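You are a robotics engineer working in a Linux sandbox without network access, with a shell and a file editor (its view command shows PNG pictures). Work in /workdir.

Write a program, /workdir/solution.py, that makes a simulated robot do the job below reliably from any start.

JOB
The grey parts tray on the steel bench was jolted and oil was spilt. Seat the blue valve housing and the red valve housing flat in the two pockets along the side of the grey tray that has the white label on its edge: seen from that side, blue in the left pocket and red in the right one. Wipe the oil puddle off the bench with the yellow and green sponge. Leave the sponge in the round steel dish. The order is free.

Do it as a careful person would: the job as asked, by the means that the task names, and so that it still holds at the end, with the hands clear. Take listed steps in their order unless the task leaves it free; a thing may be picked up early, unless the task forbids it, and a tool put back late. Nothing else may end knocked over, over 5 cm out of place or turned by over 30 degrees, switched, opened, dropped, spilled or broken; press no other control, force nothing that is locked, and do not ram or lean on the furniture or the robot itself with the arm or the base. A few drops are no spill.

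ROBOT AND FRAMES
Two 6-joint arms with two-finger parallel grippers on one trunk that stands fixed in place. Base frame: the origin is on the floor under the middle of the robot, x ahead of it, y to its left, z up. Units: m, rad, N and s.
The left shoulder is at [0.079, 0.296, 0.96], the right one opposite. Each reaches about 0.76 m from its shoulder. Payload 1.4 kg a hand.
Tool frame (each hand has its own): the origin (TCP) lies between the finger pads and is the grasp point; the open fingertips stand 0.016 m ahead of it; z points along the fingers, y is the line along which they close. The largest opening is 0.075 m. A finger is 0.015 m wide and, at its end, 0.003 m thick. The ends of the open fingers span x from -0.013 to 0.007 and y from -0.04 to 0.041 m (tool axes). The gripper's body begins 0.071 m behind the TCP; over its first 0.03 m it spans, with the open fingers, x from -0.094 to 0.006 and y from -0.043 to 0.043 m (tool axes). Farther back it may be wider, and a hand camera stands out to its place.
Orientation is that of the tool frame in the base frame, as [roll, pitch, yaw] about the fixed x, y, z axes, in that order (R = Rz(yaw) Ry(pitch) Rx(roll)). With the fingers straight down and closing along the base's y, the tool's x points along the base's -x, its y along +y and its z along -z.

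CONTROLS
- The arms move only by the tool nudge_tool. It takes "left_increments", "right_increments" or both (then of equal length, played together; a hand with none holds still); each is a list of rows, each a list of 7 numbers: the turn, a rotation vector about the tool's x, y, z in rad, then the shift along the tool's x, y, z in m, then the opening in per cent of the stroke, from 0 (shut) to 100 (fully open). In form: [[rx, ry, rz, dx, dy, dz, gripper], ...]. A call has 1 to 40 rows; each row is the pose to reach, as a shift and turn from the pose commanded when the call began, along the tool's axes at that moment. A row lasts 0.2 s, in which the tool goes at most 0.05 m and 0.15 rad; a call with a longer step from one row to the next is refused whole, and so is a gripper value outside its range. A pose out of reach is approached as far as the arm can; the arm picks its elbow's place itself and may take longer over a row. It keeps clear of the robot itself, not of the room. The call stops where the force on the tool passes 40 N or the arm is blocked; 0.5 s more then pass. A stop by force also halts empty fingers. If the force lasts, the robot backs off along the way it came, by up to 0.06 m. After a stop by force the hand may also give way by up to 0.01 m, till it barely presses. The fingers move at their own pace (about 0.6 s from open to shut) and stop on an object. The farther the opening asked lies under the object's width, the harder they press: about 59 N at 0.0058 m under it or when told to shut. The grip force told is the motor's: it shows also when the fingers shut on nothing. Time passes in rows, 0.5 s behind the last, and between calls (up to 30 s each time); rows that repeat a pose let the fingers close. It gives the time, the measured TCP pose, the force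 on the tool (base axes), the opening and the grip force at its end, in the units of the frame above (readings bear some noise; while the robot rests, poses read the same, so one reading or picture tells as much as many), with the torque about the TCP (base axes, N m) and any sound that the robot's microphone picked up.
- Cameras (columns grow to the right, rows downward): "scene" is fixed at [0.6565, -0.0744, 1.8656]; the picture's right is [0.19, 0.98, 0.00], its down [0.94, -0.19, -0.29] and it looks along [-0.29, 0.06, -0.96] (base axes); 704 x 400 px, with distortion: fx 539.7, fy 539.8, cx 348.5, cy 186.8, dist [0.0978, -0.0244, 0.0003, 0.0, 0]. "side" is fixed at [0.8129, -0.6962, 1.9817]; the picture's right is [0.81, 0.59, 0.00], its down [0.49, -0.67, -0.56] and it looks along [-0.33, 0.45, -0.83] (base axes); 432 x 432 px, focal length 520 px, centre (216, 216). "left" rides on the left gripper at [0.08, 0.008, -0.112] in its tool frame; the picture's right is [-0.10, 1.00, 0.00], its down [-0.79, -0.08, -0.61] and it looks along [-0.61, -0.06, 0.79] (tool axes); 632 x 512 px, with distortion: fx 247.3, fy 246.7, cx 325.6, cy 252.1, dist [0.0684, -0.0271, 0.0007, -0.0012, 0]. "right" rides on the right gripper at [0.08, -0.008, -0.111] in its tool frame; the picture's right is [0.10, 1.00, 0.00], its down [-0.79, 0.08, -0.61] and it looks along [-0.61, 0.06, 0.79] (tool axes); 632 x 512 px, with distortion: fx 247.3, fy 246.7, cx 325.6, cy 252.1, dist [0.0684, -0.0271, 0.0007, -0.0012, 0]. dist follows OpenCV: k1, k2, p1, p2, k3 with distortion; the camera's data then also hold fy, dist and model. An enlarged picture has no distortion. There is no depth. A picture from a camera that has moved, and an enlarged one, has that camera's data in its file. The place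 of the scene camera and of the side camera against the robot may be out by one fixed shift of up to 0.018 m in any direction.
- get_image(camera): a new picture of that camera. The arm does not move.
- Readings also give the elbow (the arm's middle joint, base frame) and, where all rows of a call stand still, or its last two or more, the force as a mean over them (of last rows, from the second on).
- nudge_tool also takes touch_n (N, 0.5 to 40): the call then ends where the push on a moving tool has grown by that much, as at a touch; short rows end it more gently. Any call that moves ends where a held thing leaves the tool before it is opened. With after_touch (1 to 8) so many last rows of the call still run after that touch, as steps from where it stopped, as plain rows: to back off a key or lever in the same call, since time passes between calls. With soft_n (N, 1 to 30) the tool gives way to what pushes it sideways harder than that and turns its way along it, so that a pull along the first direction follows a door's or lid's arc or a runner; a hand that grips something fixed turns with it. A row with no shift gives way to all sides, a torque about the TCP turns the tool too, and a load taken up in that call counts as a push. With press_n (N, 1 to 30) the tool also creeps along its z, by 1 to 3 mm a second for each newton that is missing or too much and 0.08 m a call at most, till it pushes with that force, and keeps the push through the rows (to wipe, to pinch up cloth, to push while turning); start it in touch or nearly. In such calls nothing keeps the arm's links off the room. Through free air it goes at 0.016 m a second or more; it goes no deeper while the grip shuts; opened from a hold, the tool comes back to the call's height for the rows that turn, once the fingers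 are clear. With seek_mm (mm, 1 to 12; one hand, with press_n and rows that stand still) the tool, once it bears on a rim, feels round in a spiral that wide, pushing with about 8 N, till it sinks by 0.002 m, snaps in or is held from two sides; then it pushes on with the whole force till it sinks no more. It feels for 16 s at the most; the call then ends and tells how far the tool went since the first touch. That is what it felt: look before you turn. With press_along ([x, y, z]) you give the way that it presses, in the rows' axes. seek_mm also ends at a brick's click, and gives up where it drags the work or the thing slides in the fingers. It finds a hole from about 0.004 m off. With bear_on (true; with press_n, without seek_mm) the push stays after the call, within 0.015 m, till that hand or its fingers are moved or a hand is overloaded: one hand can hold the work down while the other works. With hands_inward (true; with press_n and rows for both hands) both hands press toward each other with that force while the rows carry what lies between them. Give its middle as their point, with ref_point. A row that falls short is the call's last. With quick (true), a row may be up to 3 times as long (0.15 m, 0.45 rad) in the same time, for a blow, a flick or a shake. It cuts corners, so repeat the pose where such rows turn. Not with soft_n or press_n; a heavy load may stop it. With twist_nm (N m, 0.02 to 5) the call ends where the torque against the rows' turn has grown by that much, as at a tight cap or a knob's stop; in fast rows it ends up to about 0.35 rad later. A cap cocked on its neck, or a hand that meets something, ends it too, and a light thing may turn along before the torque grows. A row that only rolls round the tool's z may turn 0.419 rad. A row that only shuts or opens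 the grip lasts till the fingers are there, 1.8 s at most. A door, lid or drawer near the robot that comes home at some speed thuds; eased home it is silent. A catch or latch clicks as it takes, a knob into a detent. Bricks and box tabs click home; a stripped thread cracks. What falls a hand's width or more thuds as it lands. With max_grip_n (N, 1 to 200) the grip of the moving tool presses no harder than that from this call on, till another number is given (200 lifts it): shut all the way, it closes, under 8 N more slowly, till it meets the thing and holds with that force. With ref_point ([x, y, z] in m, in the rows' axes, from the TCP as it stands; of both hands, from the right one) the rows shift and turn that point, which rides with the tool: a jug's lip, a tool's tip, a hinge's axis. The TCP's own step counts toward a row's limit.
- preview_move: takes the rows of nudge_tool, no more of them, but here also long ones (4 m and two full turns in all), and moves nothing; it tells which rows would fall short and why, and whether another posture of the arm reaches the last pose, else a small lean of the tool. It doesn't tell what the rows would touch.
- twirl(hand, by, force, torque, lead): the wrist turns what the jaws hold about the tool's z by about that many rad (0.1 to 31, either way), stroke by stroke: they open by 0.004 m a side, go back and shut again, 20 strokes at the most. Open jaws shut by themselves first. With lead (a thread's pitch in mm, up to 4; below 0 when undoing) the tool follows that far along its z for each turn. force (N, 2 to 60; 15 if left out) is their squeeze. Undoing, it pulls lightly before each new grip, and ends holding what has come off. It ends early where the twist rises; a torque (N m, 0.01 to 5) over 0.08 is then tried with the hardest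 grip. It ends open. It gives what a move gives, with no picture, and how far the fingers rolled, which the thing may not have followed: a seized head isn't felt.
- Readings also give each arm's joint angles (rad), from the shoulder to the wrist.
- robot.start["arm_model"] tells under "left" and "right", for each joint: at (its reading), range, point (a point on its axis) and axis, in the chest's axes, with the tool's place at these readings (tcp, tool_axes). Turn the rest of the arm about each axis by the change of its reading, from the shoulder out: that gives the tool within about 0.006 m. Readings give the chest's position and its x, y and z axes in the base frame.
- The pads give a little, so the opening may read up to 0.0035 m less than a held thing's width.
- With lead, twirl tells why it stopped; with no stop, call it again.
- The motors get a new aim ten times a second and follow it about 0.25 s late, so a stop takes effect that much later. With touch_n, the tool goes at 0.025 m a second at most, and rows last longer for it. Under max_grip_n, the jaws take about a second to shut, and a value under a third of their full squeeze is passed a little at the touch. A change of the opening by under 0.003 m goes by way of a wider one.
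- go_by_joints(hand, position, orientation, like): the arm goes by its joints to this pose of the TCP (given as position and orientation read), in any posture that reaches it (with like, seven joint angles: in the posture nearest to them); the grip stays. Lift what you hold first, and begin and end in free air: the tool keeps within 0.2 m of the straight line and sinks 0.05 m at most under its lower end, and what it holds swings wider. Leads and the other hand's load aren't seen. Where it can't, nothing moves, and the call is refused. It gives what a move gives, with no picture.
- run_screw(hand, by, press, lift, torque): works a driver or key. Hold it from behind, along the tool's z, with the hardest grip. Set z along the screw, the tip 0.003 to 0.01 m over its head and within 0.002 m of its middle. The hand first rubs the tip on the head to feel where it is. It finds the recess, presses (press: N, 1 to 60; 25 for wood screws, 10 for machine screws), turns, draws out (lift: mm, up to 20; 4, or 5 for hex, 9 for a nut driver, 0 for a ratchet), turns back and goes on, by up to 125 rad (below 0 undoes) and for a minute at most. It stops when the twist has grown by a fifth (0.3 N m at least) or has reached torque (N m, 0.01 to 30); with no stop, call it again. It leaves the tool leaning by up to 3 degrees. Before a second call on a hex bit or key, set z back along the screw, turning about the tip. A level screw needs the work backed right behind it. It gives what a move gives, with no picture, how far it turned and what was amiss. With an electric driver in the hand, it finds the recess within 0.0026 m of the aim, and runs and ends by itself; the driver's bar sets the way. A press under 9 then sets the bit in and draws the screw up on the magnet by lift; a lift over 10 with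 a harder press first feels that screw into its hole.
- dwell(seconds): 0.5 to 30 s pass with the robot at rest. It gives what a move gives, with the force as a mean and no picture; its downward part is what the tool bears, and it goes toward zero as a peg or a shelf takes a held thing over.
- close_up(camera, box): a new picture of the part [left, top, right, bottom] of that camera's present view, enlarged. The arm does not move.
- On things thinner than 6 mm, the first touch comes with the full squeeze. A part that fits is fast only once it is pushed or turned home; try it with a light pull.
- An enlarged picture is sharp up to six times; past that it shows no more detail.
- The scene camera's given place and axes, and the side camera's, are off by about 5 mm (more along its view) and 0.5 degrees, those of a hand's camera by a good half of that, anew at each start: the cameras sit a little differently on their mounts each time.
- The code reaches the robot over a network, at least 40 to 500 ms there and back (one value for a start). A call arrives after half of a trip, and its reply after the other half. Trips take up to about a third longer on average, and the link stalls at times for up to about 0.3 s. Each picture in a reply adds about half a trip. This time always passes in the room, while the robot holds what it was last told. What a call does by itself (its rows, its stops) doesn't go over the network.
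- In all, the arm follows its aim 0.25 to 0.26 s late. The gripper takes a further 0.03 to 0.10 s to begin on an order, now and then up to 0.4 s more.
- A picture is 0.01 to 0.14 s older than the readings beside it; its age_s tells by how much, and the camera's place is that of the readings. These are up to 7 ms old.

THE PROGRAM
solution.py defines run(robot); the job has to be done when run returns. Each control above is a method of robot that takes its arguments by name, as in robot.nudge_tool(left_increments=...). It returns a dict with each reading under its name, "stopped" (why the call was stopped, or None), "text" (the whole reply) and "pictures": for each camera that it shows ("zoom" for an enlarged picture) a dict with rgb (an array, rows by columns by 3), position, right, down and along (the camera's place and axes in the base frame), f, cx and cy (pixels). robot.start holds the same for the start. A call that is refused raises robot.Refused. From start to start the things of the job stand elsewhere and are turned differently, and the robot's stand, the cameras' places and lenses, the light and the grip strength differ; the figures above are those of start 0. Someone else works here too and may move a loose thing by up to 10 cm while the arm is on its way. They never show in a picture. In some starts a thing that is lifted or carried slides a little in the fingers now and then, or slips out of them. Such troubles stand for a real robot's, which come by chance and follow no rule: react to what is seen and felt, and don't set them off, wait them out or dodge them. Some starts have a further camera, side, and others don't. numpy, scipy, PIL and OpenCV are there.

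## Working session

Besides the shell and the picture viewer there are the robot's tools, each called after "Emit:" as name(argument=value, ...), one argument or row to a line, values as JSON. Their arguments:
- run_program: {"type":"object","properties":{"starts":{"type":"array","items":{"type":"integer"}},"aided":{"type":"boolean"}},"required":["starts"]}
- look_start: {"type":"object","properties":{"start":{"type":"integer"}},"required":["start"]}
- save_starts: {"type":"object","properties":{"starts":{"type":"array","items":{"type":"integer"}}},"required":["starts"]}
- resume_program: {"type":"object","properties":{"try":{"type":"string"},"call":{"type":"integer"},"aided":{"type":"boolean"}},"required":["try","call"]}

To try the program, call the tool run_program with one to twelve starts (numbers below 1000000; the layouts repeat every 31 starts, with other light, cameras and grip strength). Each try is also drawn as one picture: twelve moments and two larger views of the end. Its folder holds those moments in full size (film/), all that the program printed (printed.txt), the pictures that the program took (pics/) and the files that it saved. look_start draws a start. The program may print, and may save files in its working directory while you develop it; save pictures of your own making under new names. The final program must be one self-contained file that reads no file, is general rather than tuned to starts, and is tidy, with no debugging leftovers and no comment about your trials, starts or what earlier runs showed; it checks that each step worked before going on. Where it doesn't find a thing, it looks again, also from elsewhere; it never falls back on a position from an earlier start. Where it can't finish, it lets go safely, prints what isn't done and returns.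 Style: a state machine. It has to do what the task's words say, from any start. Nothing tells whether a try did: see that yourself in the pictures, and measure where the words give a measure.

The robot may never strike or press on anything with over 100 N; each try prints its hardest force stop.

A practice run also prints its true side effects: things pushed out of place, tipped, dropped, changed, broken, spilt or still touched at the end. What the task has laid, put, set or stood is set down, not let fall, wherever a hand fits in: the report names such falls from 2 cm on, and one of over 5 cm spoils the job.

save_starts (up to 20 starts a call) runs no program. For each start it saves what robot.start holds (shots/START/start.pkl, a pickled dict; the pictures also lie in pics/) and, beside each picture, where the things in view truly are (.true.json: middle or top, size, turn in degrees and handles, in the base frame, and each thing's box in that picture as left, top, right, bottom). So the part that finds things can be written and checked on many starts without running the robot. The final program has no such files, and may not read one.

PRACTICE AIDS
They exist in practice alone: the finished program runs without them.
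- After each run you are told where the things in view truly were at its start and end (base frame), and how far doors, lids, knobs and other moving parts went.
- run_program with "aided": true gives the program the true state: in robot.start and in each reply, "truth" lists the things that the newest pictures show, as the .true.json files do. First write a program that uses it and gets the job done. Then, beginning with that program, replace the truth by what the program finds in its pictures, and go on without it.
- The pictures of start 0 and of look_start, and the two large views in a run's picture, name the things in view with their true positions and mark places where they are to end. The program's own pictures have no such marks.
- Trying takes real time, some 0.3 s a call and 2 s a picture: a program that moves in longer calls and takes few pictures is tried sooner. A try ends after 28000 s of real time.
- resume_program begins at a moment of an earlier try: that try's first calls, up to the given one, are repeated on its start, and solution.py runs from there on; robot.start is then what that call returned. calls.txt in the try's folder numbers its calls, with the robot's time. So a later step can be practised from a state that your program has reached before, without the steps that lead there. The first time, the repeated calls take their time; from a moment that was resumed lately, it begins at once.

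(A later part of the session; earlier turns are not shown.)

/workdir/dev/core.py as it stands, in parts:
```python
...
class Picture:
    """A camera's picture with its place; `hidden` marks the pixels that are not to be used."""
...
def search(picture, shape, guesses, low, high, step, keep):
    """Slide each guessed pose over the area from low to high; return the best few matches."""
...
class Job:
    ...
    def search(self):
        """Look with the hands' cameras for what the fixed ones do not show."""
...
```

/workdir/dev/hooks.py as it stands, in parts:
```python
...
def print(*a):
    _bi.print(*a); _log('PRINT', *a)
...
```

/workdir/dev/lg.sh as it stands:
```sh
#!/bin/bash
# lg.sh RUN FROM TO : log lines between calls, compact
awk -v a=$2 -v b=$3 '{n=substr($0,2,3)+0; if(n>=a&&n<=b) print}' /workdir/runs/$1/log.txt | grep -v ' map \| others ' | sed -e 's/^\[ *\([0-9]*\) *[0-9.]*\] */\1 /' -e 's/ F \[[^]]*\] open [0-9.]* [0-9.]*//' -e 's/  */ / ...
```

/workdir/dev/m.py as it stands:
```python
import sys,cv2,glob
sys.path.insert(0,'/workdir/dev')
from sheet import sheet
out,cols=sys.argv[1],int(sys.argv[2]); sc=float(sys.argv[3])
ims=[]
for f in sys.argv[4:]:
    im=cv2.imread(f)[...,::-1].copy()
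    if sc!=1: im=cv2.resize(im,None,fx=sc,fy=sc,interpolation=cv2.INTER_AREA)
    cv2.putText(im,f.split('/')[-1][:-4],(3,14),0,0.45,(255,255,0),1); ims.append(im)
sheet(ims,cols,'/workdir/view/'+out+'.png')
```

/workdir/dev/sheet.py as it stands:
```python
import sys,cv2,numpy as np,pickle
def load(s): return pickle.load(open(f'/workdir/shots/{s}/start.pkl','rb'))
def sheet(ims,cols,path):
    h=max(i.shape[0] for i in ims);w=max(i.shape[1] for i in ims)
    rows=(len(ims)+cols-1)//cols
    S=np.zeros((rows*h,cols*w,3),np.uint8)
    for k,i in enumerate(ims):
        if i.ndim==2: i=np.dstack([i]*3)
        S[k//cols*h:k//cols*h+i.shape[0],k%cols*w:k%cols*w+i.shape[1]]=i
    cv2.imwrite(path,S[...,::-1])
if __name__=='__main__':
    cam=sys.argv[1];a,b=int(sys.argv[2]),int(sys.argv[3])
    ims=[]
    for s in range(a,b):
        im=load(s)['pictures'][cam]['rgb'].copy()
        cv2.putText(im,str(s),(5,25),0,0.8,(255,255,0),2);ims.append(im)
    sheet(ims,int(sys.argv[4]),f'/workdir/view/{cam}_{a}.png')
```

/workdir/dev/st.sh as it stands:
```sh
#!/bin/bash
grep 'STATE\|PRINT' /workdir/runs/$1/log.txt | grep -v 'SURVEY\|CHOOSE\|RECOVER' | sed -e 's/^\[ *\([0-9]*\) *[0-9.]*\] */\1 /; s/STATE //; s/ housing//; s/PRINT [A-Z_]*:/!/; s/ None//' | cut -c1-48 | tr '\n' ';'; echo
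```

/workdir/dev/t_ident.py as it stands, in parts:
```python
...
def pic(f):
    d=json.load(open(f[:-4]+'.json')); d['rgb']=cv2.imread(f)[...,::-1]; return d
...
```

```bash
cd /workdir; for s in 98 105 107 108; do dev/st.sh 019_start$s; grep ' plan ' runs/019_start$s/log.txt | grep -c . ; done; grep -n 'STATE PICK' -B3 runs/019_start98/log.txt | grep ' plan ' | head -1; grep ' plan .*red' runs/019_start98/log.txt | sed -e 's/ housing//; s/  */ /g' | cut -c1-170 | tail -24
```

```text
0 PRINT sabotage 1;9 READ_LABEL;12 APPROACH blue;18 PICK blue;26 SEAT blue;27 ! the blue is not in the fingers;32 APPROACH red;38 PICK red;43 ! the red is not in the fingers;48 APPROACH blue;52 PICK blue;57 SEAT blue;72 APPROACH sponge;78 PICK sponge;82 WIPE sponge;110 STOW sponge;118 CHECK_BENCH sponge;122 APPROACH red;130 PICK red;136 PUT_DOWN red;137 ! the red is not in the fingers;142 APPROACH red;147 PICK red;160 PUT_DOWN red;169 APPROACH red;176 PICK red;181 ROLL_OVER red;182 ! the red is not in the fingers;186 APPROACH red;191 PICK red;196 ROLL_OVER red;206 APPROACH red;214 PICK red;217 ! the left camera does not show the red;222 APPROACH red;228 ! the red is not where it was seen before;233 APPROACH red;241 PICK red;244 ! the left camera does not show the red;249 APPROACH red;258 PICK red;265 ! the left hand was stopped: stopped in row ;270 APPROACH red;275 PICK red;283 ROLL_OVER red;296 APPROACH red;302 PICK red;307 SEAT red;323 FINISH red;323 PRINT The job is done.;323 PRINT calls 323 clock 530.2 cpu 133;
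35
0 PRINT sabotage 2;8 READ_LABEL;11 APPROACH red;19 PICK red;24 SEAT red;42 APPROACH blue;48 PICK blue;59 ROLL_OVER blue;69 APPROACH blue;73 PICK blue;82 PUT_DOWN blue;90 APPROACH blue;95 PICK blue;104 ROLL_OVER blue;113 APPROACH blue;120 PICK blue;126 ROLL_OVER blue;136 APPROACH blue;145 PICK blue;154 PUT_DOWN blue;165 APPROACH blue;169 PICK blue;174 ROLL_OVER blue;185 APPROACH blue;191 PICK blue;196 SEAT blue;212 APPROACH sponge;220 FETCH sponge;225 APPROACH sponge;230 PICK sponge;235 WIPE sponge;254 STOW sponge;263 CHECK_BENCH sponge;267 FINISH sponge;267 PRINT The job is done.;267 PRINT calls 267 clock 462.6 cpu 117;
31
0 PRINT sabotage 1;9 READ_LABEL;12 APPROACH blue;16 PICK blue;22 SEAT blue;42 APPROACH red;46 PICK red;54 PUT_DOWN red;61 APPROACH red;68 PICK red;74 ROLL_OVER red;83 APPROACH red;89 PICK red;94 ROLL_OVER red;105 APPROACH red;112 PICK red;118 SEAT red;134 APPROACH sponge;147 FETCH sponge;156 APPROACH sponge;162 PICK sponge;166 WIPE sponge;188 STOW sponge;198 CHECK_BENCH sponge;202 FINISH sponge;202 PRINT The job is done.;202 PRINT calls 202 clock 373.1 cpu 114;
22
0 PRINT sabotage 5;17 READ_LABEL;20 APPROACH blue;24 PICK blue;29 SEAT blue;43 APPROACH red;52 PICK red;59 ROLL_OVER red;74 APPROACH red;80 PICK red;85 ROLL_OVER red;95 APPROACH red;99 PICK red;104 SEAT red;119 APPROACH sponge;123 PICK sponge;127 WIPE sponge;145 STOW sponge;153 CHECK_BENCH sponge;157 FINISH sponge;157 PRINT The job is done.;157 PRINT calls 157 clock 241.7 cpu 38;
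16
[ 32 39.1] plan left red 3 (589.9,99.7,800.0) yaw12.2 tilt0.0 tool (588.5,105.9,824.7) yaw102.2 tilt36.0 open 0.075 base 4.7 14.0 0.2s
[ 35 47.2] plan left red 3 (589.9,99.7,800.0) yaw12.2 tilt0.0 tool (587.7,105.3,829.2) yaw99.6 tilt33.0 open 0.075 base 20.0 22.2 1.1s
[ 48 63.4] plan left red 3 (623.7,94.6,800.0) yaw5.1 tilt0.0 tool (617.4,94.0,824.7) yaw-174.9 tilt36.0 open 0.054 base 31.0 55.8 RELAY 7.2s
[ 72 106.6] plan left red 3 (623.2,93.0,800.0) yaw5.5 tilt0.0 tool (616.9,93.4,826.7) yaw-171.5 tilt36.9 open 0.054 base 51.0 83.8 RELAY 10.5s
[122 199.1] plan left red 3 (623.3,93.1,800.0) yaw5.0 tilt0.0 tool (616.9,93.5,826.7) yaw-172.0 tilt36.9 open 0.054 base 51.0 83.6 RELAY 8.8s
[125 213.6] plan left red 3 (623.3,93.1,800.0) yaw5.0 tilt0.0 tool (617.0,92.5,824.7) yaw-175.0 tilt36.0 open 0.054 base 31.0 53.4 RELAY 8.5s
[142 242.7] plan left red 3 (619.1,83.4,800.0) yaw-7.1 tilt0.0 tool (613.2,84.2,825.1) yaw172.9 tilt32.0 open 0.054 base 26.2 51.5 RELAY 8.8s
[145 258.9] plan left red 3 (619.1,83.4,800.0) yaw-7.1 tilt0.0 tool (612.8,84.2,824.7) yaw172.9 tilt36.0 open 0.054 base 31.0 53.1 RELAY 7.9s
[169 297.6] plan left red 3 (483.1,137.8,800.0) yaw-0.6 tilt0.0 tool (483.1,140.3,825.1) yaw-90.6 tilt32.0 open 0.075 base 0.0 5.0 0.1s
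[171 303.8] plan left red 3 (483.1,137.8,800.0) yaw-0.6 tilt0.0 tool (483.1,140.3,825.1) yaw-90.6 tilt32.0 open 0.075 base 0.0 2.4 0.1s
[186 319.6] plan left red 3 (471.0,131.2,800.0) yaw20.2 tilt0.0 tool (468.9,136.8,825.1) yaw110.2 tilt32.0 open 0.075 base 0.0 6.7 0.1s
[189 327.4] plan left red 3 (471.0,131.2,800.0) yaw20.2 tilt0.0 tool (468.9,136.8,825.1) yaw110.2 tilt32.0 open 0.075 base 0.0 0.7 0.1s
[206 351.7] plan left red 1 (489.6,172.4,800.0) yaw180.0 tilt0.0 tool (489.6,178.3,825.1) yaw90.0 tilt32.0 open 0.075 base 0.0 7.2 0.3s
[209 360.8] plan left red 1 (489.6,172.4,800.0) yaw180.0 tilt0.0 tool (489.6,178.3,825.1) yaw90.0 tilt32.0 open 0.075 base 0.0 0.2 0.1s
[222 377.6] plan left red 1 (490.1,172.3,800.0) yaw180.0 tilt0.0 tool (490.1,178.2,825.1) yaw90.0 tilt32.0 open 0.075 base 0.0 7.2 0.1s
[225 386.4] plan left red 1 (483.5,188.3,797.2) yaw-177.2 tilt2.2 tool (484.4,193.9,824.2) yaw95.3 tilt34.8 open 0.075 base 14.7 42.7 0.1s
[233 401.7] plan left red 1 (490.1,172.3,800.0) yaw180.0 tilt0.0 tool (490.1,178.2,825.1) yaw90.0 tilt32.0 open 0.075 base 0.0 7.2 0.1s
[236 409.8] plan left red 1 (490.1,172.3,800.0) yaw180.0 tilt0.0 tool (490.1,178.2,825.1) yaw90.0 tilt32.0 open 0.075 base 0.0 0.2 0.1s
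[249 426.0] plan left red 1 (490.2,172.3,800.0) yaw179.9 tilt0.0 tool (490.2,178.3,825.1) yaw89.9 tilt32.0 open 0.075 base 0.0 7.2 0.1s
[252 434.5] plan left red 1 (490.2,172.3,800.0) yaw179.9 tilt0.0 tool (490.2,178.3,825.1) yaw89.9 tilt32.0 open 0.075 base 0.0 0.2 0.1s
[270 456.1] plan left red 1 (499.4,153.6,800.0) yaw-178.3 tilt0.0 tool (499.2,159.5,825.1) yaw91.7 tilt32.0 open 0.075 base 0.0 7.1 0.1s
[273 464.7] plan left red 1 (499.4,153.6,800.0) yaw-178.3 tilt0.0 tool (499.2,159.5,825.1) yaw91.7 tilt32.0 open 0.075 base 0.0 0.2 0.1s
[296 493.6] plan left red (475.7,140.7,800.0) yaw157.9 tilt0.0 tool (473.3,141.7,826.6) yaw157.9 tilt4.0 open 0.054 base 2.2 5.7 0.1s
[298 499.5] plan left red (475.7,140.7,800.0) yaw157.9 tilt0.0 tool (473.3,141.7,826.6) yaw157.9 tilt4.0 open 0.054 base 2.2 2.4 0.1s
```

```bash
cd /workdir; dev/lg.sh 019_start98 196 218 130; echo ...; dev/lg.sh 019_start98 256 266 130; cd runs/019_start98; ls f2{0[9],1[0-7],5[7-9],6[0-5]}* 2>/dev/null | tr '\n' ' '; python3 ../../dev/m.py s98 4 0.55 $(ls f2{09,14,16,17,58,60,62,64}*red*.jpg 2>/dev/null | head -8)
```

```text
196 load s0.95 c0.68 (472.3,130.9,816.0) yaw20.1 tilt0.2 inhand [ 6.5 3.7 24.4] dturn [-0.7 -0.3 -0.3]
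196 STATE ROLL_OVER red
197 move left 1 (466.3,136.2,850.0) yaw109.8 tilt32.0 miss [-0.3 -0.5 -0.1] 0.1 
198 move left 18 (482.2,151.1,851.1) yaw-156.4 tilt5.7 miss [3.2 1.4 1. ] 0.4 
199 move left 13 (486.8,160.5,847.1) yaw-90.8 tilt35.4 miss [-1.4 1.1 -3. ] 0.7 
200 move left 1 (487.7,159.0,843.4) yaw-90.7 tilt35.6 miss [-0.5 -0.4 -0.5] 0.4 
201 move left 3 (489.2,158.5,834.0) yaw-90.6 tilt36.1 miss [ 1. -0.9 5.1] 0.3 
202 grip (0.0729,) 0.073 0.1 (489.3,157.8,833.9) yaw-90.6 tilt36.4 
203 move left 6 (489.9,158.6,884.0) yaw-90.5 tilt36.4 miss [0.6 0.8 0.1] 0.1 
203 STATE SURVEY red
204 move left 15 (218.5,478.7,997.7) yaw-134.0 tilt1.1 miss [-1.5 -1.3 -2.3] 1.2 
205 fit tray 0.02 OK s0.88 c0.81 v1.00 (518.7,289.1,816.4) yaw0.3 tilt0.0
205 fit steel dish 0.02 OK s0.86 c1.00 v1.00 (528.6,-405.3,793.5) yaw0.6 tilt0.0
205 fit sponge 0.02 OK s0.95 c1.00 v1.00 (530.5,-395.5,829.2) yaw-0.9 tilt0.0
205 fit blue 0.02 OK s0.86 c0.94 v1.00 (485.7,341.1,807.1) yaw91.1 tilt0.0
206 fit red 0.01 BAD s0.48 c0.87 v1.00 (492.8,173.9,765.3) yaw0.2 tilt0.0
206 fit red 1 0.01 OK s0.76 c0.85 v1.00 (489.6,172.5,799.0) yaw180.0 tilt0.0
206 fit red 2 0.01 BAD s0.48 c0.87 v1.00 (492.8,173.9,765.4) yaw0.1 tilt0.0
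206 fit red 3 0.01 OK s0.69 c0.85 v1.00 (489.6,172.4,799.8) yaw180.0 tilt0.0
206 oil 1588 [ 0.417 -0.181] [ 0.499 -0.081]
206 STATE CHOOSE red
206 plan left red 1 (489.6,172.4,800.0) yaw180.0 tilt0.0 tool (489.6,178.3,825.1) yaw90.0 tilt32.0 open 0.075 base 0.0 7.2 0.3s
206 STATE APPROACH red
207 move left 18 (414.7,275.7,916.3) yaw128.1 tilt24.6 miss [ 1. 1.8 -0.6] 0.3 
208 move left 7 (488.8,195.3,887.2) yaw89.8 tilt31.6 miss [-0.8 1.1 1.7] 0.5 
209 fit red 1 0.04 OK s0.86 c0.69 v1.00 (488.7,160.2,797.0) yaw179.8 tilt2.7
209 fit red 1 0.05 OK s0.87 c0.69 v1.00 (488.6,160.4,797.1) yaw179.2 tilt2.7
209 err left [5.3 7.4 6.7] [ 0.9 -3.9 -0.1]
209 plan left red 1 (489.6,172.4,800.0) yaw180.0 tilt0.0 tool (489.6,178.3,825.1) yaw90.0 tilt32.0 open 0.075 base 0.0 0.2 0.1s
210 move left 2 (490.1,178.7,875.4) yaw89.9 tilt31.9 miss [0.5 0.4 0.8] 0.1 
211 move left 2 (489.6,178.6,856.4) yaw89.9 tilt31.9 miss [0. 0.3 1.8] 0.2 
212 fit red 1 0.015 OK s0.82 c0.61 v1.00 (491.1,161.0,796.5) yaw-179.7 tilt1.3
212 err left [ 3.8 17.5 10.6] [ 2.1 -4.1 -0.5]
213 move left 2 (490.2,177.9,854.5) yaw90.2 tilt32.1 miss [ 0.6 -0.4 -0.1] 0.2 
214 fit red 1 0.015 OK s0.81 c0.61 v1.00 (490.0,171.9,800.9) yaw179.9 tilt0.1
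214 err left [ 3.3 17.9 9.8] [ 2.2 -4.1 -0.4]
214 STATE PICK red
215 move left 4 (490.7,178.2,824.5) yaw90.0 tilt32.0 miss [ 1.1 -0.1 -0.7] 0.1 
216 fit red 1 0.015 BAD s0.63 c0.31 v1.00 (491.1,137.7,794.1) yaw-178.2 tilt2.8
217 fit red 1 0.04 BAD s0.57 c0.27 v1.00 (486.8,136.3,793.4) yaw-179.8 tilt3.6
217 fit red 1 0.05 BAD s0.42 c0.85 v0.80 (492.9,194.0,805.0) yaw-178.6 tilt8.1
217 fit red 1 0.13 BAD s0.55 c0.29 v1.00 (487.3,136.0,793.3) yaw-179.0 tilt3.7
217 PRINT PICK: the left camera does not show the red
217 STATE RECOVER red
218 move left 5 (489.6,179.3,871.6) yaw90.3 tilt32.0 miss [-1.1 1.1 -2.9] 0.2 
218 STATE SURVEY red
...
256 fit red 1 0.015 OK s0.83 c0.61 v1.00 (490.6,169.9,799.1) yaw179.8 tilt0.6
256 err left [ 3.3 15.9 9.2] [ 1.9 -4. -0.6]
257 move left 1 (490.9,177.9,854.9) yaw89.9 tilt32.1 miss [ 0.7 -0.4 0.2] 0.1 
258 fit red 1 0.015 OK s0.83 c0.63 v1.00 (490.0,172.6,799.9) yaw179.7 tilt0.2
258 err left [ 3.3 15.5 9.2] [ 2. -4.1 -0.4]
258 STATE PICK red
259 move left 4 (491.7,177.1,848.0) yaw90.5 tilt33.7 miss [ 1.5 -1.1 22.9] 1.9 
260 move left 3 (491.6,177.1,847.1) yaw90.7 tilt33.5 miss [ 1.4 -1.1 22. ] 1.7 
261 move left 3 (491.8,176.9,846.1) yaw91.0 tilt33.7 miss [ 1.6 -1.3 21. ] 2.0 
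262 move left 3 (491.7,176.4,845.8) yaw91.5 tilt34.2 miss [ 1.5 -1.8 20.7] 2.5 
263 fit red 1 0.015 OK s0.81 c0.58 v1.00 (488.3,163.9,796.2) yaw-178.7 tilt1.6
263 err left [ 6.8 24.4 12.8] [ 1.3 -2.7 -1.8]
264 move left 4 (501.6,170.7,845.9) yaw88.3 tilt35.7 miss [11.4 -7.6 20.8] 4.4 
265 move left 4 (492.0,166.6,850.5) yaw91.9 tilt37.2 miss [ 1.8 -11.7 25.4] 5.4 stopped in row 4 (left hand): the arm was blocked 
265 PRINT PICK: the left hand was stopped: stopped in row 4 (left hand): the arm was blocked (hand on something outside); the comm
265 STATE RECOVER red
266 move left 5 (496.7,168.9,893.4) yaw89.8 tilt35.7 miss [ 4.7 2.3 -7.1] 2.5 
266 STATE SURVEY red
f209_122_red.jpg f209_123_red.jpg f212_125_red.jpg f214_127_red.jpg f216_129_red_BAD.jpg f217_131_red_BAD.jpg f217_132_red_BAD.jpg f217_133_red_BAD.jpg f258_172_red.jpg f263_174_red.jpg 
```

View /workdir/view/s98.png

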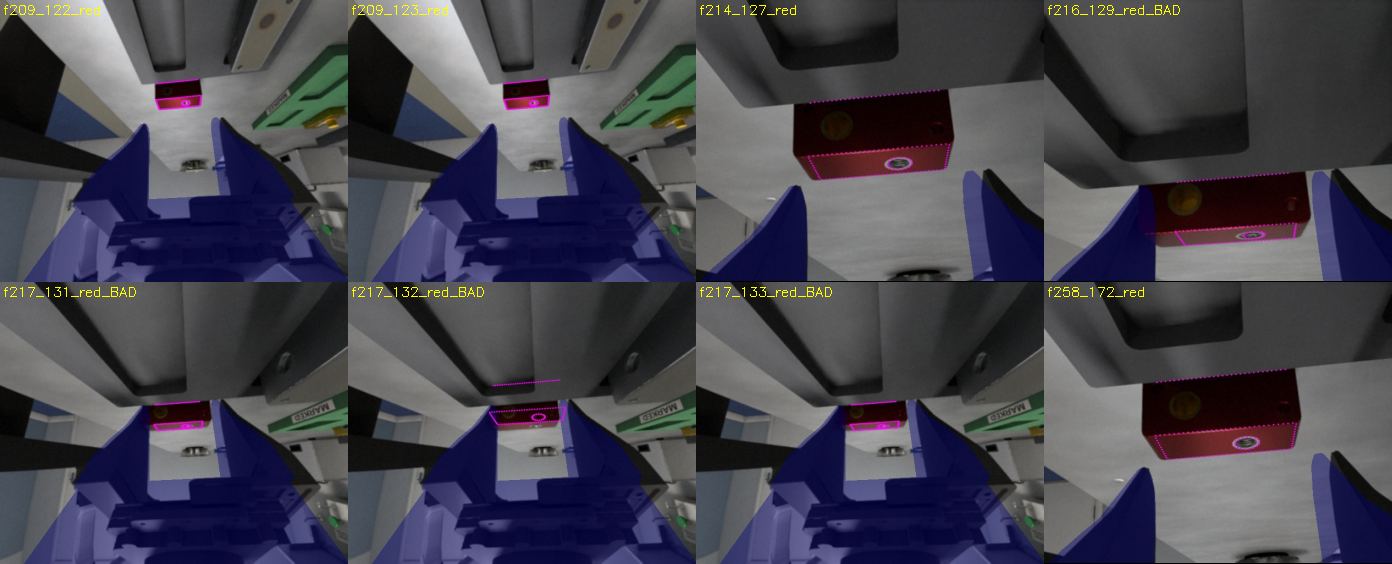

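```bash
cd /workdir; awk '{n=substr($0,2,3)+0; if(n>=259&&n<=266) print}' runs/019_start98/log.txt | grep move | sed -e 's/.*miss/miss/; s/  */ /g' | cut -c1-90; grep 'map grey' runs/019_start107/log.txt | cut -c1-80; dev/lg.sh 019_start107 22 41 120
python3 - <<'E'
import glob,re
import numpy as np
n=0
for f in sorted(glob.glob('runs/01[4-9]_*/log.txt')):
    prev=None
    for l in open(f):
        m=re.search(r' move (\w+) (\d+) .*miss \[([^\]]*)\]',l)
        if not m:
            prev=None; continue
        v=np.array(m[3].split(),float); d=np.hypot(np.hypot(*v[:2]),v[2]/2)
        if prev is not None and prev>8 and d>8 and 'press' not in l: print(f.split('/')[1],l[:5],m[2],round(prev),v)
        prev=d if 'press' not in l and 'stopped' not in l else None
E
```

```text
miss [ 1.5 -1.1 22.9] 1.9 F [2.8, 2.0, 12.0] open 0.073 0.1 
miss [ 1.4 -1.1 22. ] 1.7 F [-2.0, 3.9, 16.4] open 0.0732 0.7 
miss [ 1.6 -1.3 21. ] 2.0 F [-4.9, 6.0, 22.3] open 0.0732 1.7 
miss [ 1.5 -1.8 20.7] 2.5 F [-5.0, 6.9, 27.3] open 0.0732 2.1 
miss [11.4 -7.6 20.8] 4.4 F [-1.4, 6.6, 29.2] open 0.0732 0.9 
miss [ 1.8 -11.7 25.4] 5.4 F [0.4, 0.3, 1.3] open 0.073 0.1 stopped in row 4 (left hand): 
miss [ 4.7 2.3 -7.1] 2.5 F [-5.8, 0.2, -2.6] open 0.073 0.1 
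[  9    6.3]    map grey tray 0 (503.7,346.2,800.0) yaw-0.3 tilt0.0
[ 42   69.5]    map grey tray 0 (503.0,346.0,800.0) yaw-0.3 tilt0.0
[ 61  119.5]    map grey tray 0 (503.0,346.0,800.0) yaw-0.3 tilt0.0
[ 83  158.2]    map grey tray 0 (503.1,346.0,800.0) yaw-0.3 tilt0.0
[105  199.1]    map grey tray 0 (510.2,346.8,800.0) yaw0.5 tilt0.0
[134  239.5]    map grey tray 0 (510.3,346.9,800.0) yaw0.5 tilt0.0
[156  293.2]    map grey tray 0 (510.3,346.9,800.0) yaw0.6 tilt0.0
[202  373.1]    map grey tray 0 (510.3,346.9,800.0) yaw0.6 tilt0.0
22 load s0.97 c0.73 (381.4,156.9,814.6) yaw-43.5 tilt0.3 inhand [-1.2 -0.3 26.6] dturn [ 0.5 -0.1 0.7]
22 STATE SEAT blue
23 move left 2 (381.3,157.6,856.4) yaw137.2 tilt0.3 miss [ 0.6 -0.2 0.3] 0.1 
24 move left 18 (446.8,332.4,857.4) yaw-122.8 tilt1.6 miss [ 0.6 -1.1 -1.4] 0.1 
25 move left 6 (466.1,393.1,857.4) yaw-89.8 tilt0.7 miss [-1.8 0.9 -2.1] 0.3 
26 load s0.87 c0.88 (465.2,394.1,830.6) yaw89.6 tilt0.9 inhand [-1.1 0.6 26.9] dturn [-0.5 -0.7 -0.1]
26 fit tray 0.04 OK s0.80 c1.00 v0.52 (501.7,349.7,805.3) yaw-0.3 tilt2.5
26 fit tray 0.05 OK s0.80 c1.00 v0.52 (501.8,349.7,805.3) yaw-0.3 tilt2.5
26 err left [-4.2 15.5 -3.4] [1.9 2.1 1.7]
27 move left 1 (467.1,391.8,843.8) yaw-89.7 tilt1.5 miss [-1.4 -0.9 -4. ] 1.1 
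28 move left 1 (467.5,391.8,847.5) yaw-89.7 tilt0.8 miss [-1. -0.9 -0.3] 0.3 
29 move left 1 (467.4,392.3,847.4) yaw-89.6 tilt0.8 miss [-1.1 -0.4 -0.4] 0.3 
30 move left 1 (467.7,392.3,847.5) yaw-89.6 tilt0.7 miss [-0.8 -0.4 -0.3] 0.2 
31 load s0.96 c0.90 (467.1,392.6,820.9) yaw89.6 tilt0.6 inhand [-0.6 0.5 26.6] dturn [0.2 0.7 0.2]
31 fit tray 0.015 OK s0.87 c1.00 v0.28 (504.2,346.7,800.7) yaw-0.4 tilt0.4
31 err left [-4.5 15.1 -4. ] [1.7 2.4 1.8]
32 move left 1 (469.2,394.0,849.2) yaw-89.2 tilt0.1 miss [0.6 1.2 1.5] 0.4 
33 move left 1 (468.5,392.8,848.1) yaw-89.6 tilt0.2 miss [-0.1 -0. 0.4] 0.1 
34 load s0.96 c0.90 (467.9,393.4,821.4) yaw89.6 tilt0.2 inhand [-0.7 0.5 26.7] dturn [ 0.1 -0.1 -0. ]
34 fit tray 0.015 OK s0.87 c1.00 v0.29 (503.6,344.8,799.3) yaw-0.5 tilt0.1
34 err left [-4.6 16.4 -3.4] [1.6 2.3 2.1]
35 move left 5 (467.8,392.8,835.7) yaw-89.4 tilt0.5 miss [-0.9 0.1 1. ] 0.2 
36 load s0.97 c0.90 (467.0,392.3,810.4) yaw89.9 tilt1.0 inhand [ 0.4 0.6 25.3] dturn [-0. 0.9 0. ]
36 fit tray 0.015 OK s0.88 c1.00 v0.25 (503.7,345.4,800.1) yaw-0.3 tilt0.1
36 err left [-4.6 17.1 -3.5] [1.6 2.4 2.1]
36 inpocket True [-0.4 1. 2.3] corner 2.9 tilt 1.0
37 grip (0.0415,) 0.0415 0.0 (467.8,393.0,835.6) yaw-89.5 tilt0.5 
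38 move left 4 (469.8,393.9,868.5) yaw-89.4 tilt0.4 miss [2. 0.9 2.9] 0.8 
39 fit tray 0.015 OK s0.82 c1.00 v0.32 (503.9,346.9,800.7) yaw-0.2 tilt0.1
39 err left [-4.8 16.5 -4.3] [1.6 2.3 2. ]
39 fit blue 0.015 OK s0.95 c0.90 v1.00 (467.1,392.7,808.2) yaw89.8 tilt1.3
39 inpocket True [-0.7 0.9 0.2] corner 0.9 tilt 1.3
39 STATE SURVEY blue
40 move left 1 (470.2,393.5,879.5) yaw-89.5 tilt0.9 miss [0.6 0.2 1.8] 0.5 
41 move left 10 (219.3,481.2,999.8) yaw-134.2 tilt0.4 miss [-0.7 1.2 -0.2] 0.4 
014_start30 [122  2 10 [ -5.9   0.9 -10.8]
015_start81 [ 91  3 25 [ -7.3   1.9 -11.4]
015_start81 [100  3 24 [ -6.    4.6 -10.3]
015_start82 [ 84  5 42 [-8.5 -5.2 -6.1]
015_start82 [ 96  5 46 [-7.4 -3.4 -5.4]
015_start83 [ 77  5 38 [-10.6  -5.6  -6.9]
015_start83 [ 86  5 43 [-9.4 -4.5 -6. ]
016_start72 [ 81  3 13 [-4.3 -8.  -8.7]
016_start72 [ 90  2 13 [-2.  -7.5 -5.6]
016_start82 [ 79  4 28 [-8.6 -9.4 -9.9]
016_start82 [ 88  4 31 [-5.9 -8.9 -6.6]
016_start82 [ 97  4 29 [-5.8 -8.6 -4.8]
016_start83 [ 80  3 19 [-13.2  -8.7 -13.3]
016_start83 [ 89  3 20 [-13.   -9.  -11.9]
016_start83 [ 98  3 24 [-12.5  -8.8 -11.5]
016_start85 [ 80  3 23 [ -8.8 -14.7 -17.3]
016_start85 [ 81  3 19 [-5.6 -5.7 -6.1]
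016_start85 [ 89  4 25 [ -9.5 -16.1 -15.4]
016_start85 [ 98  4 27 [-10.1 -14.9 -15.2]
016_start85 [ 99  3 20 [-5.8 -5.8 -6.4]
017_start82 [ 91  3 18 [-6.8 -5.9 -7.3]
017_start82 [100  3 20 [-7.3 -6.9 -7.4]
017_start82 [109  3 21 [-5.9 -6.  -4.5]
017_start83 [ 75  3 19 [-10.5  -6.4  -9.1]
017_start83 [ 84  3 22 [-9.1 -6.5 -8.4]
017_start83 [ 93  3 23 [-7.3 -5.3 -5.6]
017_start87 [ 81  3 18 [-12.3  -9.  -14.1]
017_start87 [ 82  3 17 [-7.7 -5.5 -6.6]
017_start87 [ 90  3 18 [-13.3  -9.9 -13.6]
017_start87 [ 99  3 20 [-11.   -9.5 -10.4]
017_start88 [ 97  3 18 [ -8.1  -9.6 -12.7]
017_start88 [106  3 18 [ -8.2  -9.2 -10.6]
017_start88 [115  3 20 [-7.5 -8.9 -9.4]
018_start102 [103  3 15 [-11.   -9.7 -13.7]
018_start102 [112  3 17 [-11.3 -10.5 -13.9]
018_start102 [121  3 19 [ -9.4 -10.5 -11.8]
018_start93 [114  2 11 [-6.2  1.9 -9.6]
018_start93 [120  2 10 [ -6.7   2.  -10.6]
018_start96 [ 85  3 18 [ -6.7  -8.7 -10.5]
018_start96 [ 94  3 20 [-6.4 -9.2 -8. ]
018_start96 [103  3 20 [-6.3 -8.3 -7.5]
018_start97 [ 84  3 19 [-9.6 -8.  -8.5]
018_start97 [ 93  3 20 [-9.7 -7.4 -8.8]
018_start97 [100  3 20 [-6.8 -6.9 -6.4]
018_start98 [ 67  3 16 [-7.5 -9.  -9.4]
018_start98 [ 76  3 17 [-6.8 -7.6 -8.8]
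018_start98 [ 85  3 19 [-5.6 -7.1 -6. ]
019_start107 [171  2 14 [-2.9 -6.4 -9.9]
019_start98 [ 87  3 17 [-5.7 -7.9 -9.8]
019_start98 [ 96  3 16 [-8.5 -8.5 -9.1]
019_start98 [105  3 21 [-6.9 -7.9 -7.3]
019_start98 [260  3 12 [ 1.4 -1.1 22. ]
019_start98 [261  3 11 [ 1.6 -1.3 21. ]
019_start98 [262  3 11 [ 1.5 -1.8 20.7]
019_start98 [265  4 17 [  1.8 -11.7  25.4]
```

```bash
cd /workdir; dev/lg.sh 019_start107 83 105 125 | grep -v ' fit tray\| fit steel\| fit sponge\| fit blue\| oil'; python3 - <<'E'
import glob,re
import numpy as np
for f in sorted(glob.glob('runs/01[4-9]_*/log.txt')):
    st=''
    for l in open(f):
        if 'STATE' in l: st=l.split('STATE')[1].strip()
        m=re.search(r' move (\w+) (\d+) .*miss \[([^\]]*)\]',l)
        if m and 'press' not in l and 'stopped' not in l and float(m[3].split()[2])>8: print(f.split('/')[1],l[:5],st,m[2],m[3])
E
```

```text
83 fit red 0.01 BAD s0.49 c0.88 v1.00 (474.0,174.4,765.1) yaw1.7 tilt0.0
83 fit red 1 0.01 OK s0.80 c0.90 v1.00 (474.7,170.2,803.6) yaw-178.4 tilt0.0
83 fit red 2 0.01 BAD s0.50 c0.88 v1.00 (476.7,174.0,767.9) yaw1.7 tilt0.0
83 fit red 3 0.01 OK s0.73 c0.90 v1.00 (474.7,170.1,803.9) yaw-178.4 tilt0.0
83 STATE CHOOSE red
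83 plan left red 1 (474.8,170.7,800.0) yaw-178.4 tilt0.0 tool (474.6,176.7,825.1) yaw91.6 tilt32.0 open 0.075 base 0.0 7.1 0.
83 plan right sponge (582.8,-56.7,800.0) yaw84.9 tilt0.0 tool (639.5,-61.8,826.3) yaw84.9 tilt50.0 open 0.003 base 28.0 33.8 
83 STATE APPROACH red
84 move left 18 (405.3,273.1,917.2) yaw128.8 tilt22.8 miss [ 2.6 -0.5 -0.5] 0.2 
85 move left 7 (472.2,191.3,884.5) yaw91.4 tilt31.8 miss [-2. -1.3 -1.1] 0.5 
86 fit red 1 0.04 OK s0.94 c0.69 v1.00 (481.2,165.2,800.7) yaw-178.0 tilt2.9
86 err left [-9.6 21. 0.3] [3.1 2.2 1.7]
86 plan left red 1 (474.8,170.7,800.0) yaw-178.4 tilt0.0 tool (474.6,176.7,825.1) yaw91.6 tilt32.0 open 0.075 base 0.0 0.1 0.
87 move left 5 (472.7,177.5,852.9) yaw92.0 tilt32.1 miss [-1.9 0.8 -1.7] 0.6 
88 move left 1 (473.8,177.8,854.2) yaw91.9 tilt32.0 miss [-0.8 1.1 -0.4] 0.3 
89 fit red 1 0.015 OK s0.90 c0.68 v1.00 (475.3,171.4,802.7) yaw-177.4 tilt0.9
89 err left [-9.3 20.7 -2.4] [2.7 2.9 0.7]
89 STATE PICK red
90 move left 4 (475.0,176.4,826.6) yaw91.6 tilt32.0 miss [ 0.4 -0.2 1.5] 0.1 
91 fit red 1 0.015 OK s0.83 c0.52 v1.00 (474.8,171.5,800.8) yaw-178.5 tilt0.5
91 err left [-9.5 19.9 -3.1] [3. 2.6 0.9]
92 grip (0,) 0.0595 51.9 (474.5,176.0,825.1) yaw91.5 tilt31.7 
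93 move left 4 (474.7,175.9,840.9) yaw91.8 tilt31.6 miss [ 0.2 -0.1 -2.2] 0.5 
94 load s0.97 c0.68 (474.3,170.8,815.5) yaw-179.2 tilt1.0 inhand [ 9. -0.5 24.3] dturn [ 1.2 -0.1 0.4]
94 STATE ROLL_OVER red
95 move left 1 (474.5,176.2,848.6) yaw91.9 tilt31.7 miss [-0.2 0.3 -0.9] 0.1 
96 move left 18 (472.4,186.7,849.4) yaw-175.0 tilt5.5 miss [ 2. -1. 0.4] 0.8 
97 move left 18 (464.3,200.0,848.2) yaw-79.1 tilt33.9 miss [-2.1 0.8 -1.3] 0.8 
98 move left 1 (464.5,199.1,848.4) yaw-74.1 tilt36.1 miss [-1.5 -0.8 -1.1] 0.6 
99 move left 1 (464.2,199.6,837.5) yaw-74.9 tilt36.1 miss [-1.8 -0.3 -2. ] 0.4 
100 move left 3 (467.2,198.9,835.6) yaw-74.5 tilt36.7 miss [ 1.2 -1. 11.1] 0.6 
101 grip (0.0735,) 0.0731 0.0 (468.4,198.5,836.9) yaw-74.8 tilt37.3 
102 move left 6 (469.6,199.0,882.6) yaw-74.8 tilt37.3 miss [ 1.2 0.5 -4.3] 0.0 
102 STATE SURVEY red
103 move left 14 (221.9,483.4,999.9) yaw-134.0 tilt0.7 miss [ 1.9 3.4 -0.1] 0.7 
105 fit red 0.01 OK s0.91 c0.90 v1.00 (467.4,190.1,796.1) yaw18.0 tilt0.0
105 fit red 1 0.01 BAD s0.41 c0.88 v1.00 (470.0,191.1,806.3) yaw-161.9 tilt0.0
105 fit red 2 0.01 OK s0.66 c0.89 v1.00 (467.0,187.9,807.7) yaw18.2 tilt0.0
105 fit red 3 0.01 BAD s0.48 c0.90 v1.00 (466.1,190.0,805.4) yaw-162.0 tilt0.0
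105 STATE CHOOSE red
105 plan left red (467.4,189.4,800.0) yaw18.0 tilt0.0 tool (465.5,188.8,826.5) yaw-162.0 tilt0.0 open 0.054 base 0.0 1.5 0.0s
105 plan right sponge (582.8,-56.7,800.0) yaw84.9 tilt0.0 tool (639.5,-61.8,826.3) yaw84.9 tilt50.0 open 0.003 base 28.0 33.8
105 STATE APPROACH red
018_start98 [ 99  CHECK_BENCH sponge 10 -1.3  1.5  8.4
019_start107 [100  ROLL_OVER red housing 3  1.2 -1.  11.1
019_start108 [ 90  ROLL_OVER red housing 4  2.  -1.5 14.3
019_start98 [259  PICK red housing 4  1.5 -1.1 22.9
019_start98 [260  PICK red housing 3  1.4 -1.1 22. 
019_start98 [261  PICK red housing 3  1.6 -1.3 21. 
019_start98 [262  PICK red housing 3  1.5 -1.8 20.7
019_start98 [264  PICK red housing 4 11.4 -7.6 20.8
019_start98 [286  ROLL_OVER red housing 1  2.   0.1 10.7
019_start98 [287  ROLL_OVER red housing 1  2.6 -0.4 10.3
019_start98 [288  ROLL_OVER red housing 1  2.3 -0.5  9.8
019_start98 [289  ROLL_OVER red housing 1 2.3 0.2 9.3
019_start98 [290  ROLL_OVER red housing 5  1.7 -0.2 23.2
```

```bash
cd /workdir; dev/lg.sh 019_start98 283 292 125 | grep 'move\|load\|grip'; dev/lg.sh 019_start108 85 92 125 | grep 'move\|load\|grip'; for r in 98 108; do grep ' map \| others ' runs/019_start$r/log.txt | awk -v r=$r '{n=substr($0,2,3)+0; if((r==98&&n==270)||(r==108&&n==74)) print}' | cut -c13-200; done; grep -n 'call 290\|^290\| 290 ' runs/019_start98/calls.txt | cut -c1-200
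```

```text
283 load s0.92 c0.55 (502.7,153.1,812.4) yaw-179.8 tilt1.0 inhand [ 7.6 4.7 23.8] dturn [0.7 0.1 1.1]
284 move left 1 (497.6,159.6,843.8) yaw92.1 tilt31.6 miss [-0.7 0.6 -2.9] 0.0 
285 move left 13 (473.5,124.8,851.1) yaw61.5 tilt36.0 miss [2.2 0.1 4.4] 0.7 
286 move left 1 (473.3,124.8,850.6) yaw61.5 tilt37.0 miss [ 2. 0.1 10.7] 1.1 
287 move left 1 (473.9,124.3,850.2) yaw61.3 tilt37.2 miss [ 2.6 -0.4 10.3] 1.2 
288 move left 1 (473.6,124.2,849.7) yaw61.1 tilt37.3 miss [ 2.3 -0.5 9.8] 1.3 
289 move left 1 (473.6,124.9,849.2) yaw61.2 tilt37.8 miss [2.3 0.2 9.3] 1.7 
290 move left 5 (473.0,124.5,848.1) yaw60.5 tilt38.9 miss [ 1.7 -0.2 23.2] 3.0 
291 grip (0.0731,) 0.0732 0.0 (468.7,125.8,823.2) yaw60.7 tilt36.2 
292 move left 6 (469.1,126.7,859.6) yaw61.6 tilt35.2 miss [ 0.4 0.9 -13.6] 1.4 
85 load s0.96 c0.58 (413.5,75.2,815.8) yaw-0.2 tilt0.5 inhand [ 8. -0.7 23.3] dturn [-0.5 0.3 -0.6]
86 move left 1 (413.2,81.3,842.8) yaw89.2 tilt31.4 miss [-1.1 0.8 -1.6] 0.2 
87 move left 18 (421.2,87.6,844.5) yaw-176.5 tilt6.9 miss [ 2.6 -0.7 0.9] 0.6 
88 move left 16 (422.4,95.9,842.3) yaw-90.5 tilt34.9 miss [-0.9 1.3 -2.1] 1.2 
89 move left 1 (422.8,94.1,840.2) yaw-91.1 tilt36.0 miss [-0.5 -0.5 0.8] 0.4 
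90 move left 4 (425.3,93.1,838.7) yaw-91.8 tilt36.1 miss [ 2. -1.5 14.3] 1.3 
91 grip (0.0732,) 0.0735 0.1 (425.0,92.7,840.0) yaw-91.9 tilt36.1 
92 move left 6 (425.8,93.1,880.2) yaw-91.4 tilt36.3 miss [ 0.8 0.4 -9.8] 0.7 
    map grey tray 0 (520.0,292.6,800.0) yaw0.3 tilt0.0
    map steel dish 0 (528.0,-402.4,800.0) yaw0.7 tilt0.0
    map blue housing 0 (485.7,340.8,808.0) yaw90.6 tilt0.0
    map sponge 0 (532.0,-402.5,814.0) yaw-0.7 tilt0.0
    map red housing 1 (499.4,153.6,800.0) yaw-178.3 tilt0.0
    others [([0.729, 0.11], [0.195, 0.15, 0.045]), ([0.728, -0.185], [0.082, 0.062, 0.17])]
    map grey tray 0 (460.3,243.6,800.0) yaw-0.1 tilt0.0
    map steel dish 0 (413.8,-346.8,800.0) yaw-1.4 tilt0.0
    map sponge 0 (382.7,-35.6,800.0) yaw159.3 tilt0.0
    map blue housing 0 (424.8,291.9,808.0) yaw91.2 tilt0.0
    map red housing 3 (414.5,73.6,800.0) yaw-0.4 tilt0.0
    others [([0.663, 0.064], [0.192, 0.148, 0.045]), ([0.668, -0.231], [0.08, 0.058, 0.17])]
290:290 483.5 s nudge_tool
```

```bash
cd /workdir; f() { awk -v a=$2 -v b=$3 '{n=substr($0,2,3)+0; if(n>=a&&n<=b) print}' runs/$1/log.txt | grep 'move\|grip' | sed -e 's/^\[ *\([0-9]*\) *\([0-9.]*\)\] */\1 \2 /; s/(.*miss/miss/; s/  */ /g' | cut -c1-110; }; f 019_start98 282 292; echo; f 019_start108 87 92; echo; f 019_start107 97 102; ls runs/019_start98/film runs/019_start108/film; grep -n '' runs/019_start98/printed.txt | head -3
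```

```text
282 474.2 move left 4 miss [-0.5 -0.8 -5.6] 0.5 F [-0.3, -0.3, -3.4] open 0.0593 56.4 
284 475.4 move left 1 miss [-0.7 0.6 -2.9] 0.0 F [0.6, -0.1, -2.6] open 0.0593 57.5 
285 478.6 move left 13 miss [2.2 0.1 4.4] 0.7 F [0.3, 1.9, 2.5] open 0.0591 55.4 
286 479.4 move left 1 miss [ 2. 0.1 10.7] 1.1 F [-6.5, 5.1, 4.5] open 0.0591 55.1 
287 480.3 move left 1 miss [ 2.6 -0.4 10.3] 1.2 F [2.2, -2.5, 5.2] open 0.0591 55.4 
288 481.1 move left 1 miss [ 2.3 -0.5 9.8] 1.3 F [1.8, -3.1, 6.4] open 0.0591 55.3 
289 481.9 move left 1 miss [2.3 0.2 9.3] 1.7 F [2.0, -3.7, 8.1] open 0.0591 55.6 
290 483.5 move left 5 miss [ 1.7 -0.2 23.2] 3.0 F [1.3, -7.1, 13.7] open 0.0591 55.6 
291 484.5 grip (0.0731,) 0.0732 0.0 (468.7,125.8,823.2) yaw60.7 tilt36.2 
292 486.4 move left 6 miss [ 0.4 0.9 -13.6] 1.4 F [3.7, -4.0, -1.9] open 0.0732 0.1 

87 122.5 move left 18 miss [ 2.6 -0.7 0.9] 0.6 F [-3.1, 1.7, -0.6] open 0.0594 55.5 
88 126.6 move left 16 miss [-0.9 1.3 -2.1] 1.2 F [4.6, -1.0, -2.7] open 0.0594 55.8 
89 127.8 move left 1 miss [-0.5 -0.5 0.8] 0.4 F [-5.6, -1.6, 3.0] open 0.0594 55.8 
90 129.3 move left 4 miss [ 2. -1.5 14.3] 1.3 F [-3.4, 0.7, 9.5] open 0.0592 55.6 
91 130.9 grip (0.0732,) 0.0735 0.1 (425.0,92.7,840.0) yaw-91.9 tilt36.1 
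92 132.8 move left 6 miss [ 0.8 0.4 -9.8] 0.7 F [0.0, -0.4, -2.6] open 0.0735 0.2 

97 189.8 move left 18 miss [-2.1 0.8 -1.3] 0.8 F [6.7, 0.8, -2.5] open 0.0595 51.9 
98 190.7 move left 1 miss [-1.5 -0.8 -1.1] 0.6 F [4.5, -0.3, -1.8] open 0.0595 51.4 
99 191.5 move left 1 miss [-1.8 -0.3 -2. ] 0.4 F [-2.2, -0.4, 1.1] open 0.0595 51.1 
100 192.7 move left 3 miss [ 1.2 -1. 11.1] 0.6 F [-5.5, -0.6, 8.2] open 0.0595 51.0 
101 193.7 grip (0.0735,) 0.0731 0.0 (468.4,198.5,836.9) yaw-74.8 tilt37.3 
102 195.5 move left 6 miss [ 1.2 0.5 -4.3] 0.0 F [-3.9, -1.3, -1.3] open 0.0734 0.0 
runs/019_start108/film:
00_0s.png
01_12s.png
02_36s.png
03_53s.png
04_68s.png
05_92s.png
06_106s.png
07_137s.png
08_157s.png
09_175s.png
10_221s.png
11_242s.png

runs/019_start98/film:
00_0s.png
01_28s.png
02_46s.png
03_82s.png
04_132s.png
05_195s.png
06_238s.png
07_314s.png
08_400s.png
09_456s.png
10_494s.png
11_530s.png
1:sabotage 1
2:SEAT: the blue housing is not in the fingers
3:PICK: the red housing is not in the fingers
```

```bash
cd /workdir/runs/019_start98; ls pics | tail -32 | tr '\n' ' '; grep ' 4[6-9][0-9]\.[0-9] s' calls.txt | grep -v nudge | tr '\n' ';'; python3 ../../dev/m.py s98 3 0.7 $(ls f28[0-3]*.jpg | tail -2) $(ls f29[89]*red*.jpg | head -1) film/09_456s.png film/10_494s.png
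```

```text
311_zoom.json 311_zoom.png 314_zoom.json 314_zoom.png 316_zoom.json 316_zoom.png 319_zoom.json 319_zoom.png 332_scene.json 332_scene.png 333_zoom.json 333_zoom.png 335_left.json 335_left.png 337_zoom.json 337_zoom.png 339_zoom.json 339_zoom.png 341_zoom.json 341_zoom.png 344_zoom.json 344_zoom.png 347_left.json 347_left.png 351_zoom.json 351_zoom.png 353_zoom.json 353_zoom.png 357_zoom.json 357_zoom.png 361_scene.json 361_scene.png 273 464.8 s get_image;275 467.2 s close_up;278 469.8 s close_up;280 471.0 s close_up;283 474.3 s close_up;295 493.7 s get_image;296 495.0 s close_up;298 499.6 s get_image;
```

View /workdir/view/s98.png

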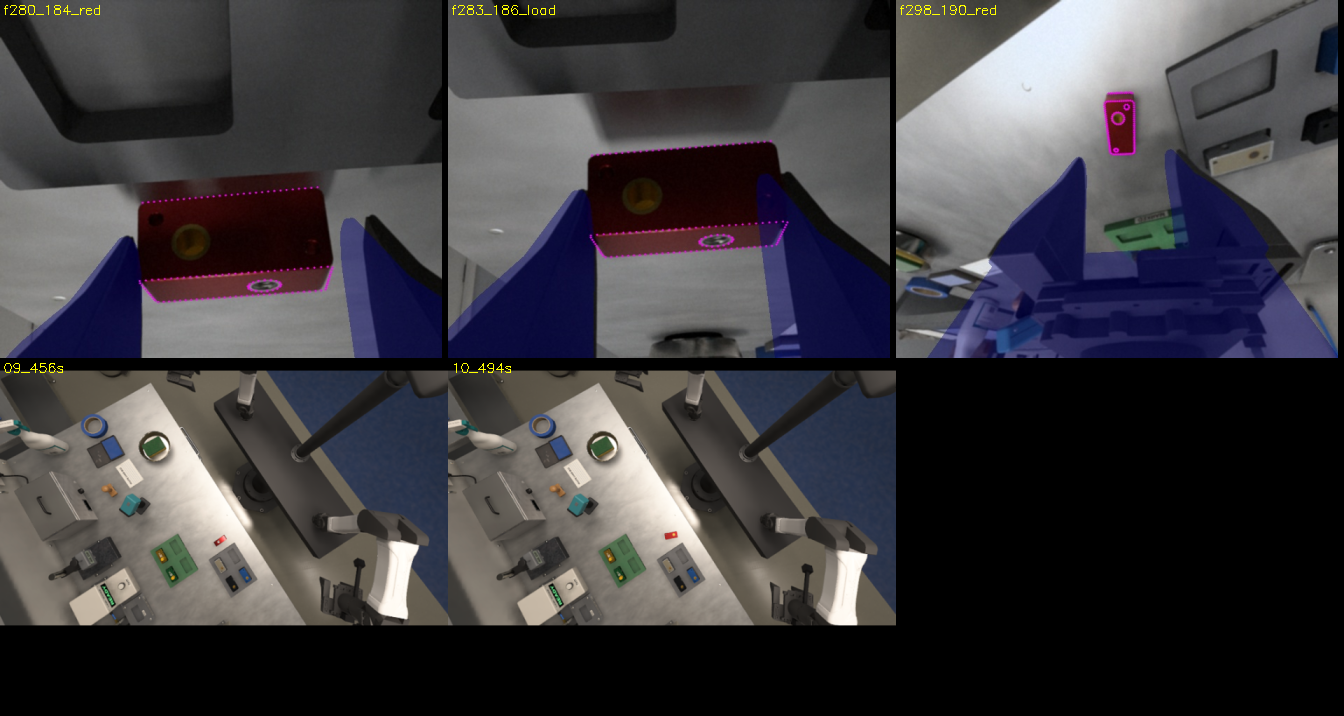

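```bash
cd /workdir/dev; cat > t_mount.py <<'E'
from t_ident import *
import re
seen=set(); rows=[]
for run in sorted(glob.glob('/workdir/runs/01[3-9]_start*')):
    s=int(run.split('start')[-1])
    if s in seen: continue
    seen.add(s)
    ys={}
    for l in open(run+'/log.txt'):
        m=re.search(r' move (\w+)',l)
        if m: side=m[1]
        m=re.search(r' load s(0.9\d).*inhand \[([^\]]*)\]',l)
        if m and side=='left': ys.setdefault(side,[]).append(float(m[2].split()[1]))
    for side in ('left',):
        p=Picture(pic(f'{run}/pics/000_{side}.png'))
        ax=np.array([[-0.10,1,0],[-0.79,-0.08,-0.61],[-0.61,-0.06,0.79]]).T
        rows.append((s,np.median(ys.get(side,[np.nan])).round(1)))
print(sorted(rows,key=lambda r:-abs(r[1])))
E
python3 t_mount.py; ls /workdir/shots | tr '\n' ' '; ls /workdir/dev
```

```text
[(98, np.float64(4.6)), (18, np.float64(1.1)), (79, np.float64(1.1)), (12, np.float64(-0.9)), (30, np.float64(-0.8)), (78, np.float64(-0.7)), (87, np.float64(0.7)), (64, np.float64(0.6)), (72, np.float64(-0.6)), (75, np.float64(-0.6)), (85, np.float64(-0.6)), (81, np.float64(-0.5)), (107, np.float64(0.5)), (105, np.float64(-0.4)), (71, np.float64(-0.3)), (63, np.float64(0.3)), (86, np.float64(-0.3)), (96, np.float64(0.3)), (0, np.float64(0.2)), (68, np.float64(0.2)), (82, np.float64(-0.2)), (83, np.float64(-0.2)), (88, np.float64(-0.2)), (102, np.float64(-0.2)), (93, np.float64(-0.2)), (97, np.float64(-0.2)), (100, np.float64(-0.1)), (101, np.float64(-0.1)), (76, np.float64(0.0)), (73, np.float64(0.0)), (89, np.float64(0.0)), (108, np.float64(0.0))]
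0 1 10 11 12 13 14 15 16 17 18 19 2 20 21 22 23 24 25 26 27 28 29 3 30 31 32 33 34 35 36 37 38 39 4 5 6 7 8 9 a_vision_v0.py
b_find.py
b_one.py
b_show.py
b_truth.py
base.py
bench_truth.pkl
build.sh
core.py
err0.py
fing.py
fing2.py
hooks.py
kin.py
lg.sh
m.py
oil_pics.py
oil_sheet.py
oil_view.py
p_drag.py
probe_head.py
puddles.pkl
sheet.py
st.sh
t34.py
t_dish.py
t_err.py
t_faces.py
t_faces2.py
t_far.py
t_far2.py
t_fing.py
t_holes.py
t_id2.py
t_ident.py
t_meas.py
t_meas2.py
t_mount.py
t_oil.py
t_oil2.py
t_plan.py
t_plan2.py
t_plan3.py
t_pud.py
t_pud3.py
t_pudr.py
t_roll.py
t_scene.py
t_servo.py
t_servo2.py
t_spg.py
t_wall.py
tip.py
truth.py
```

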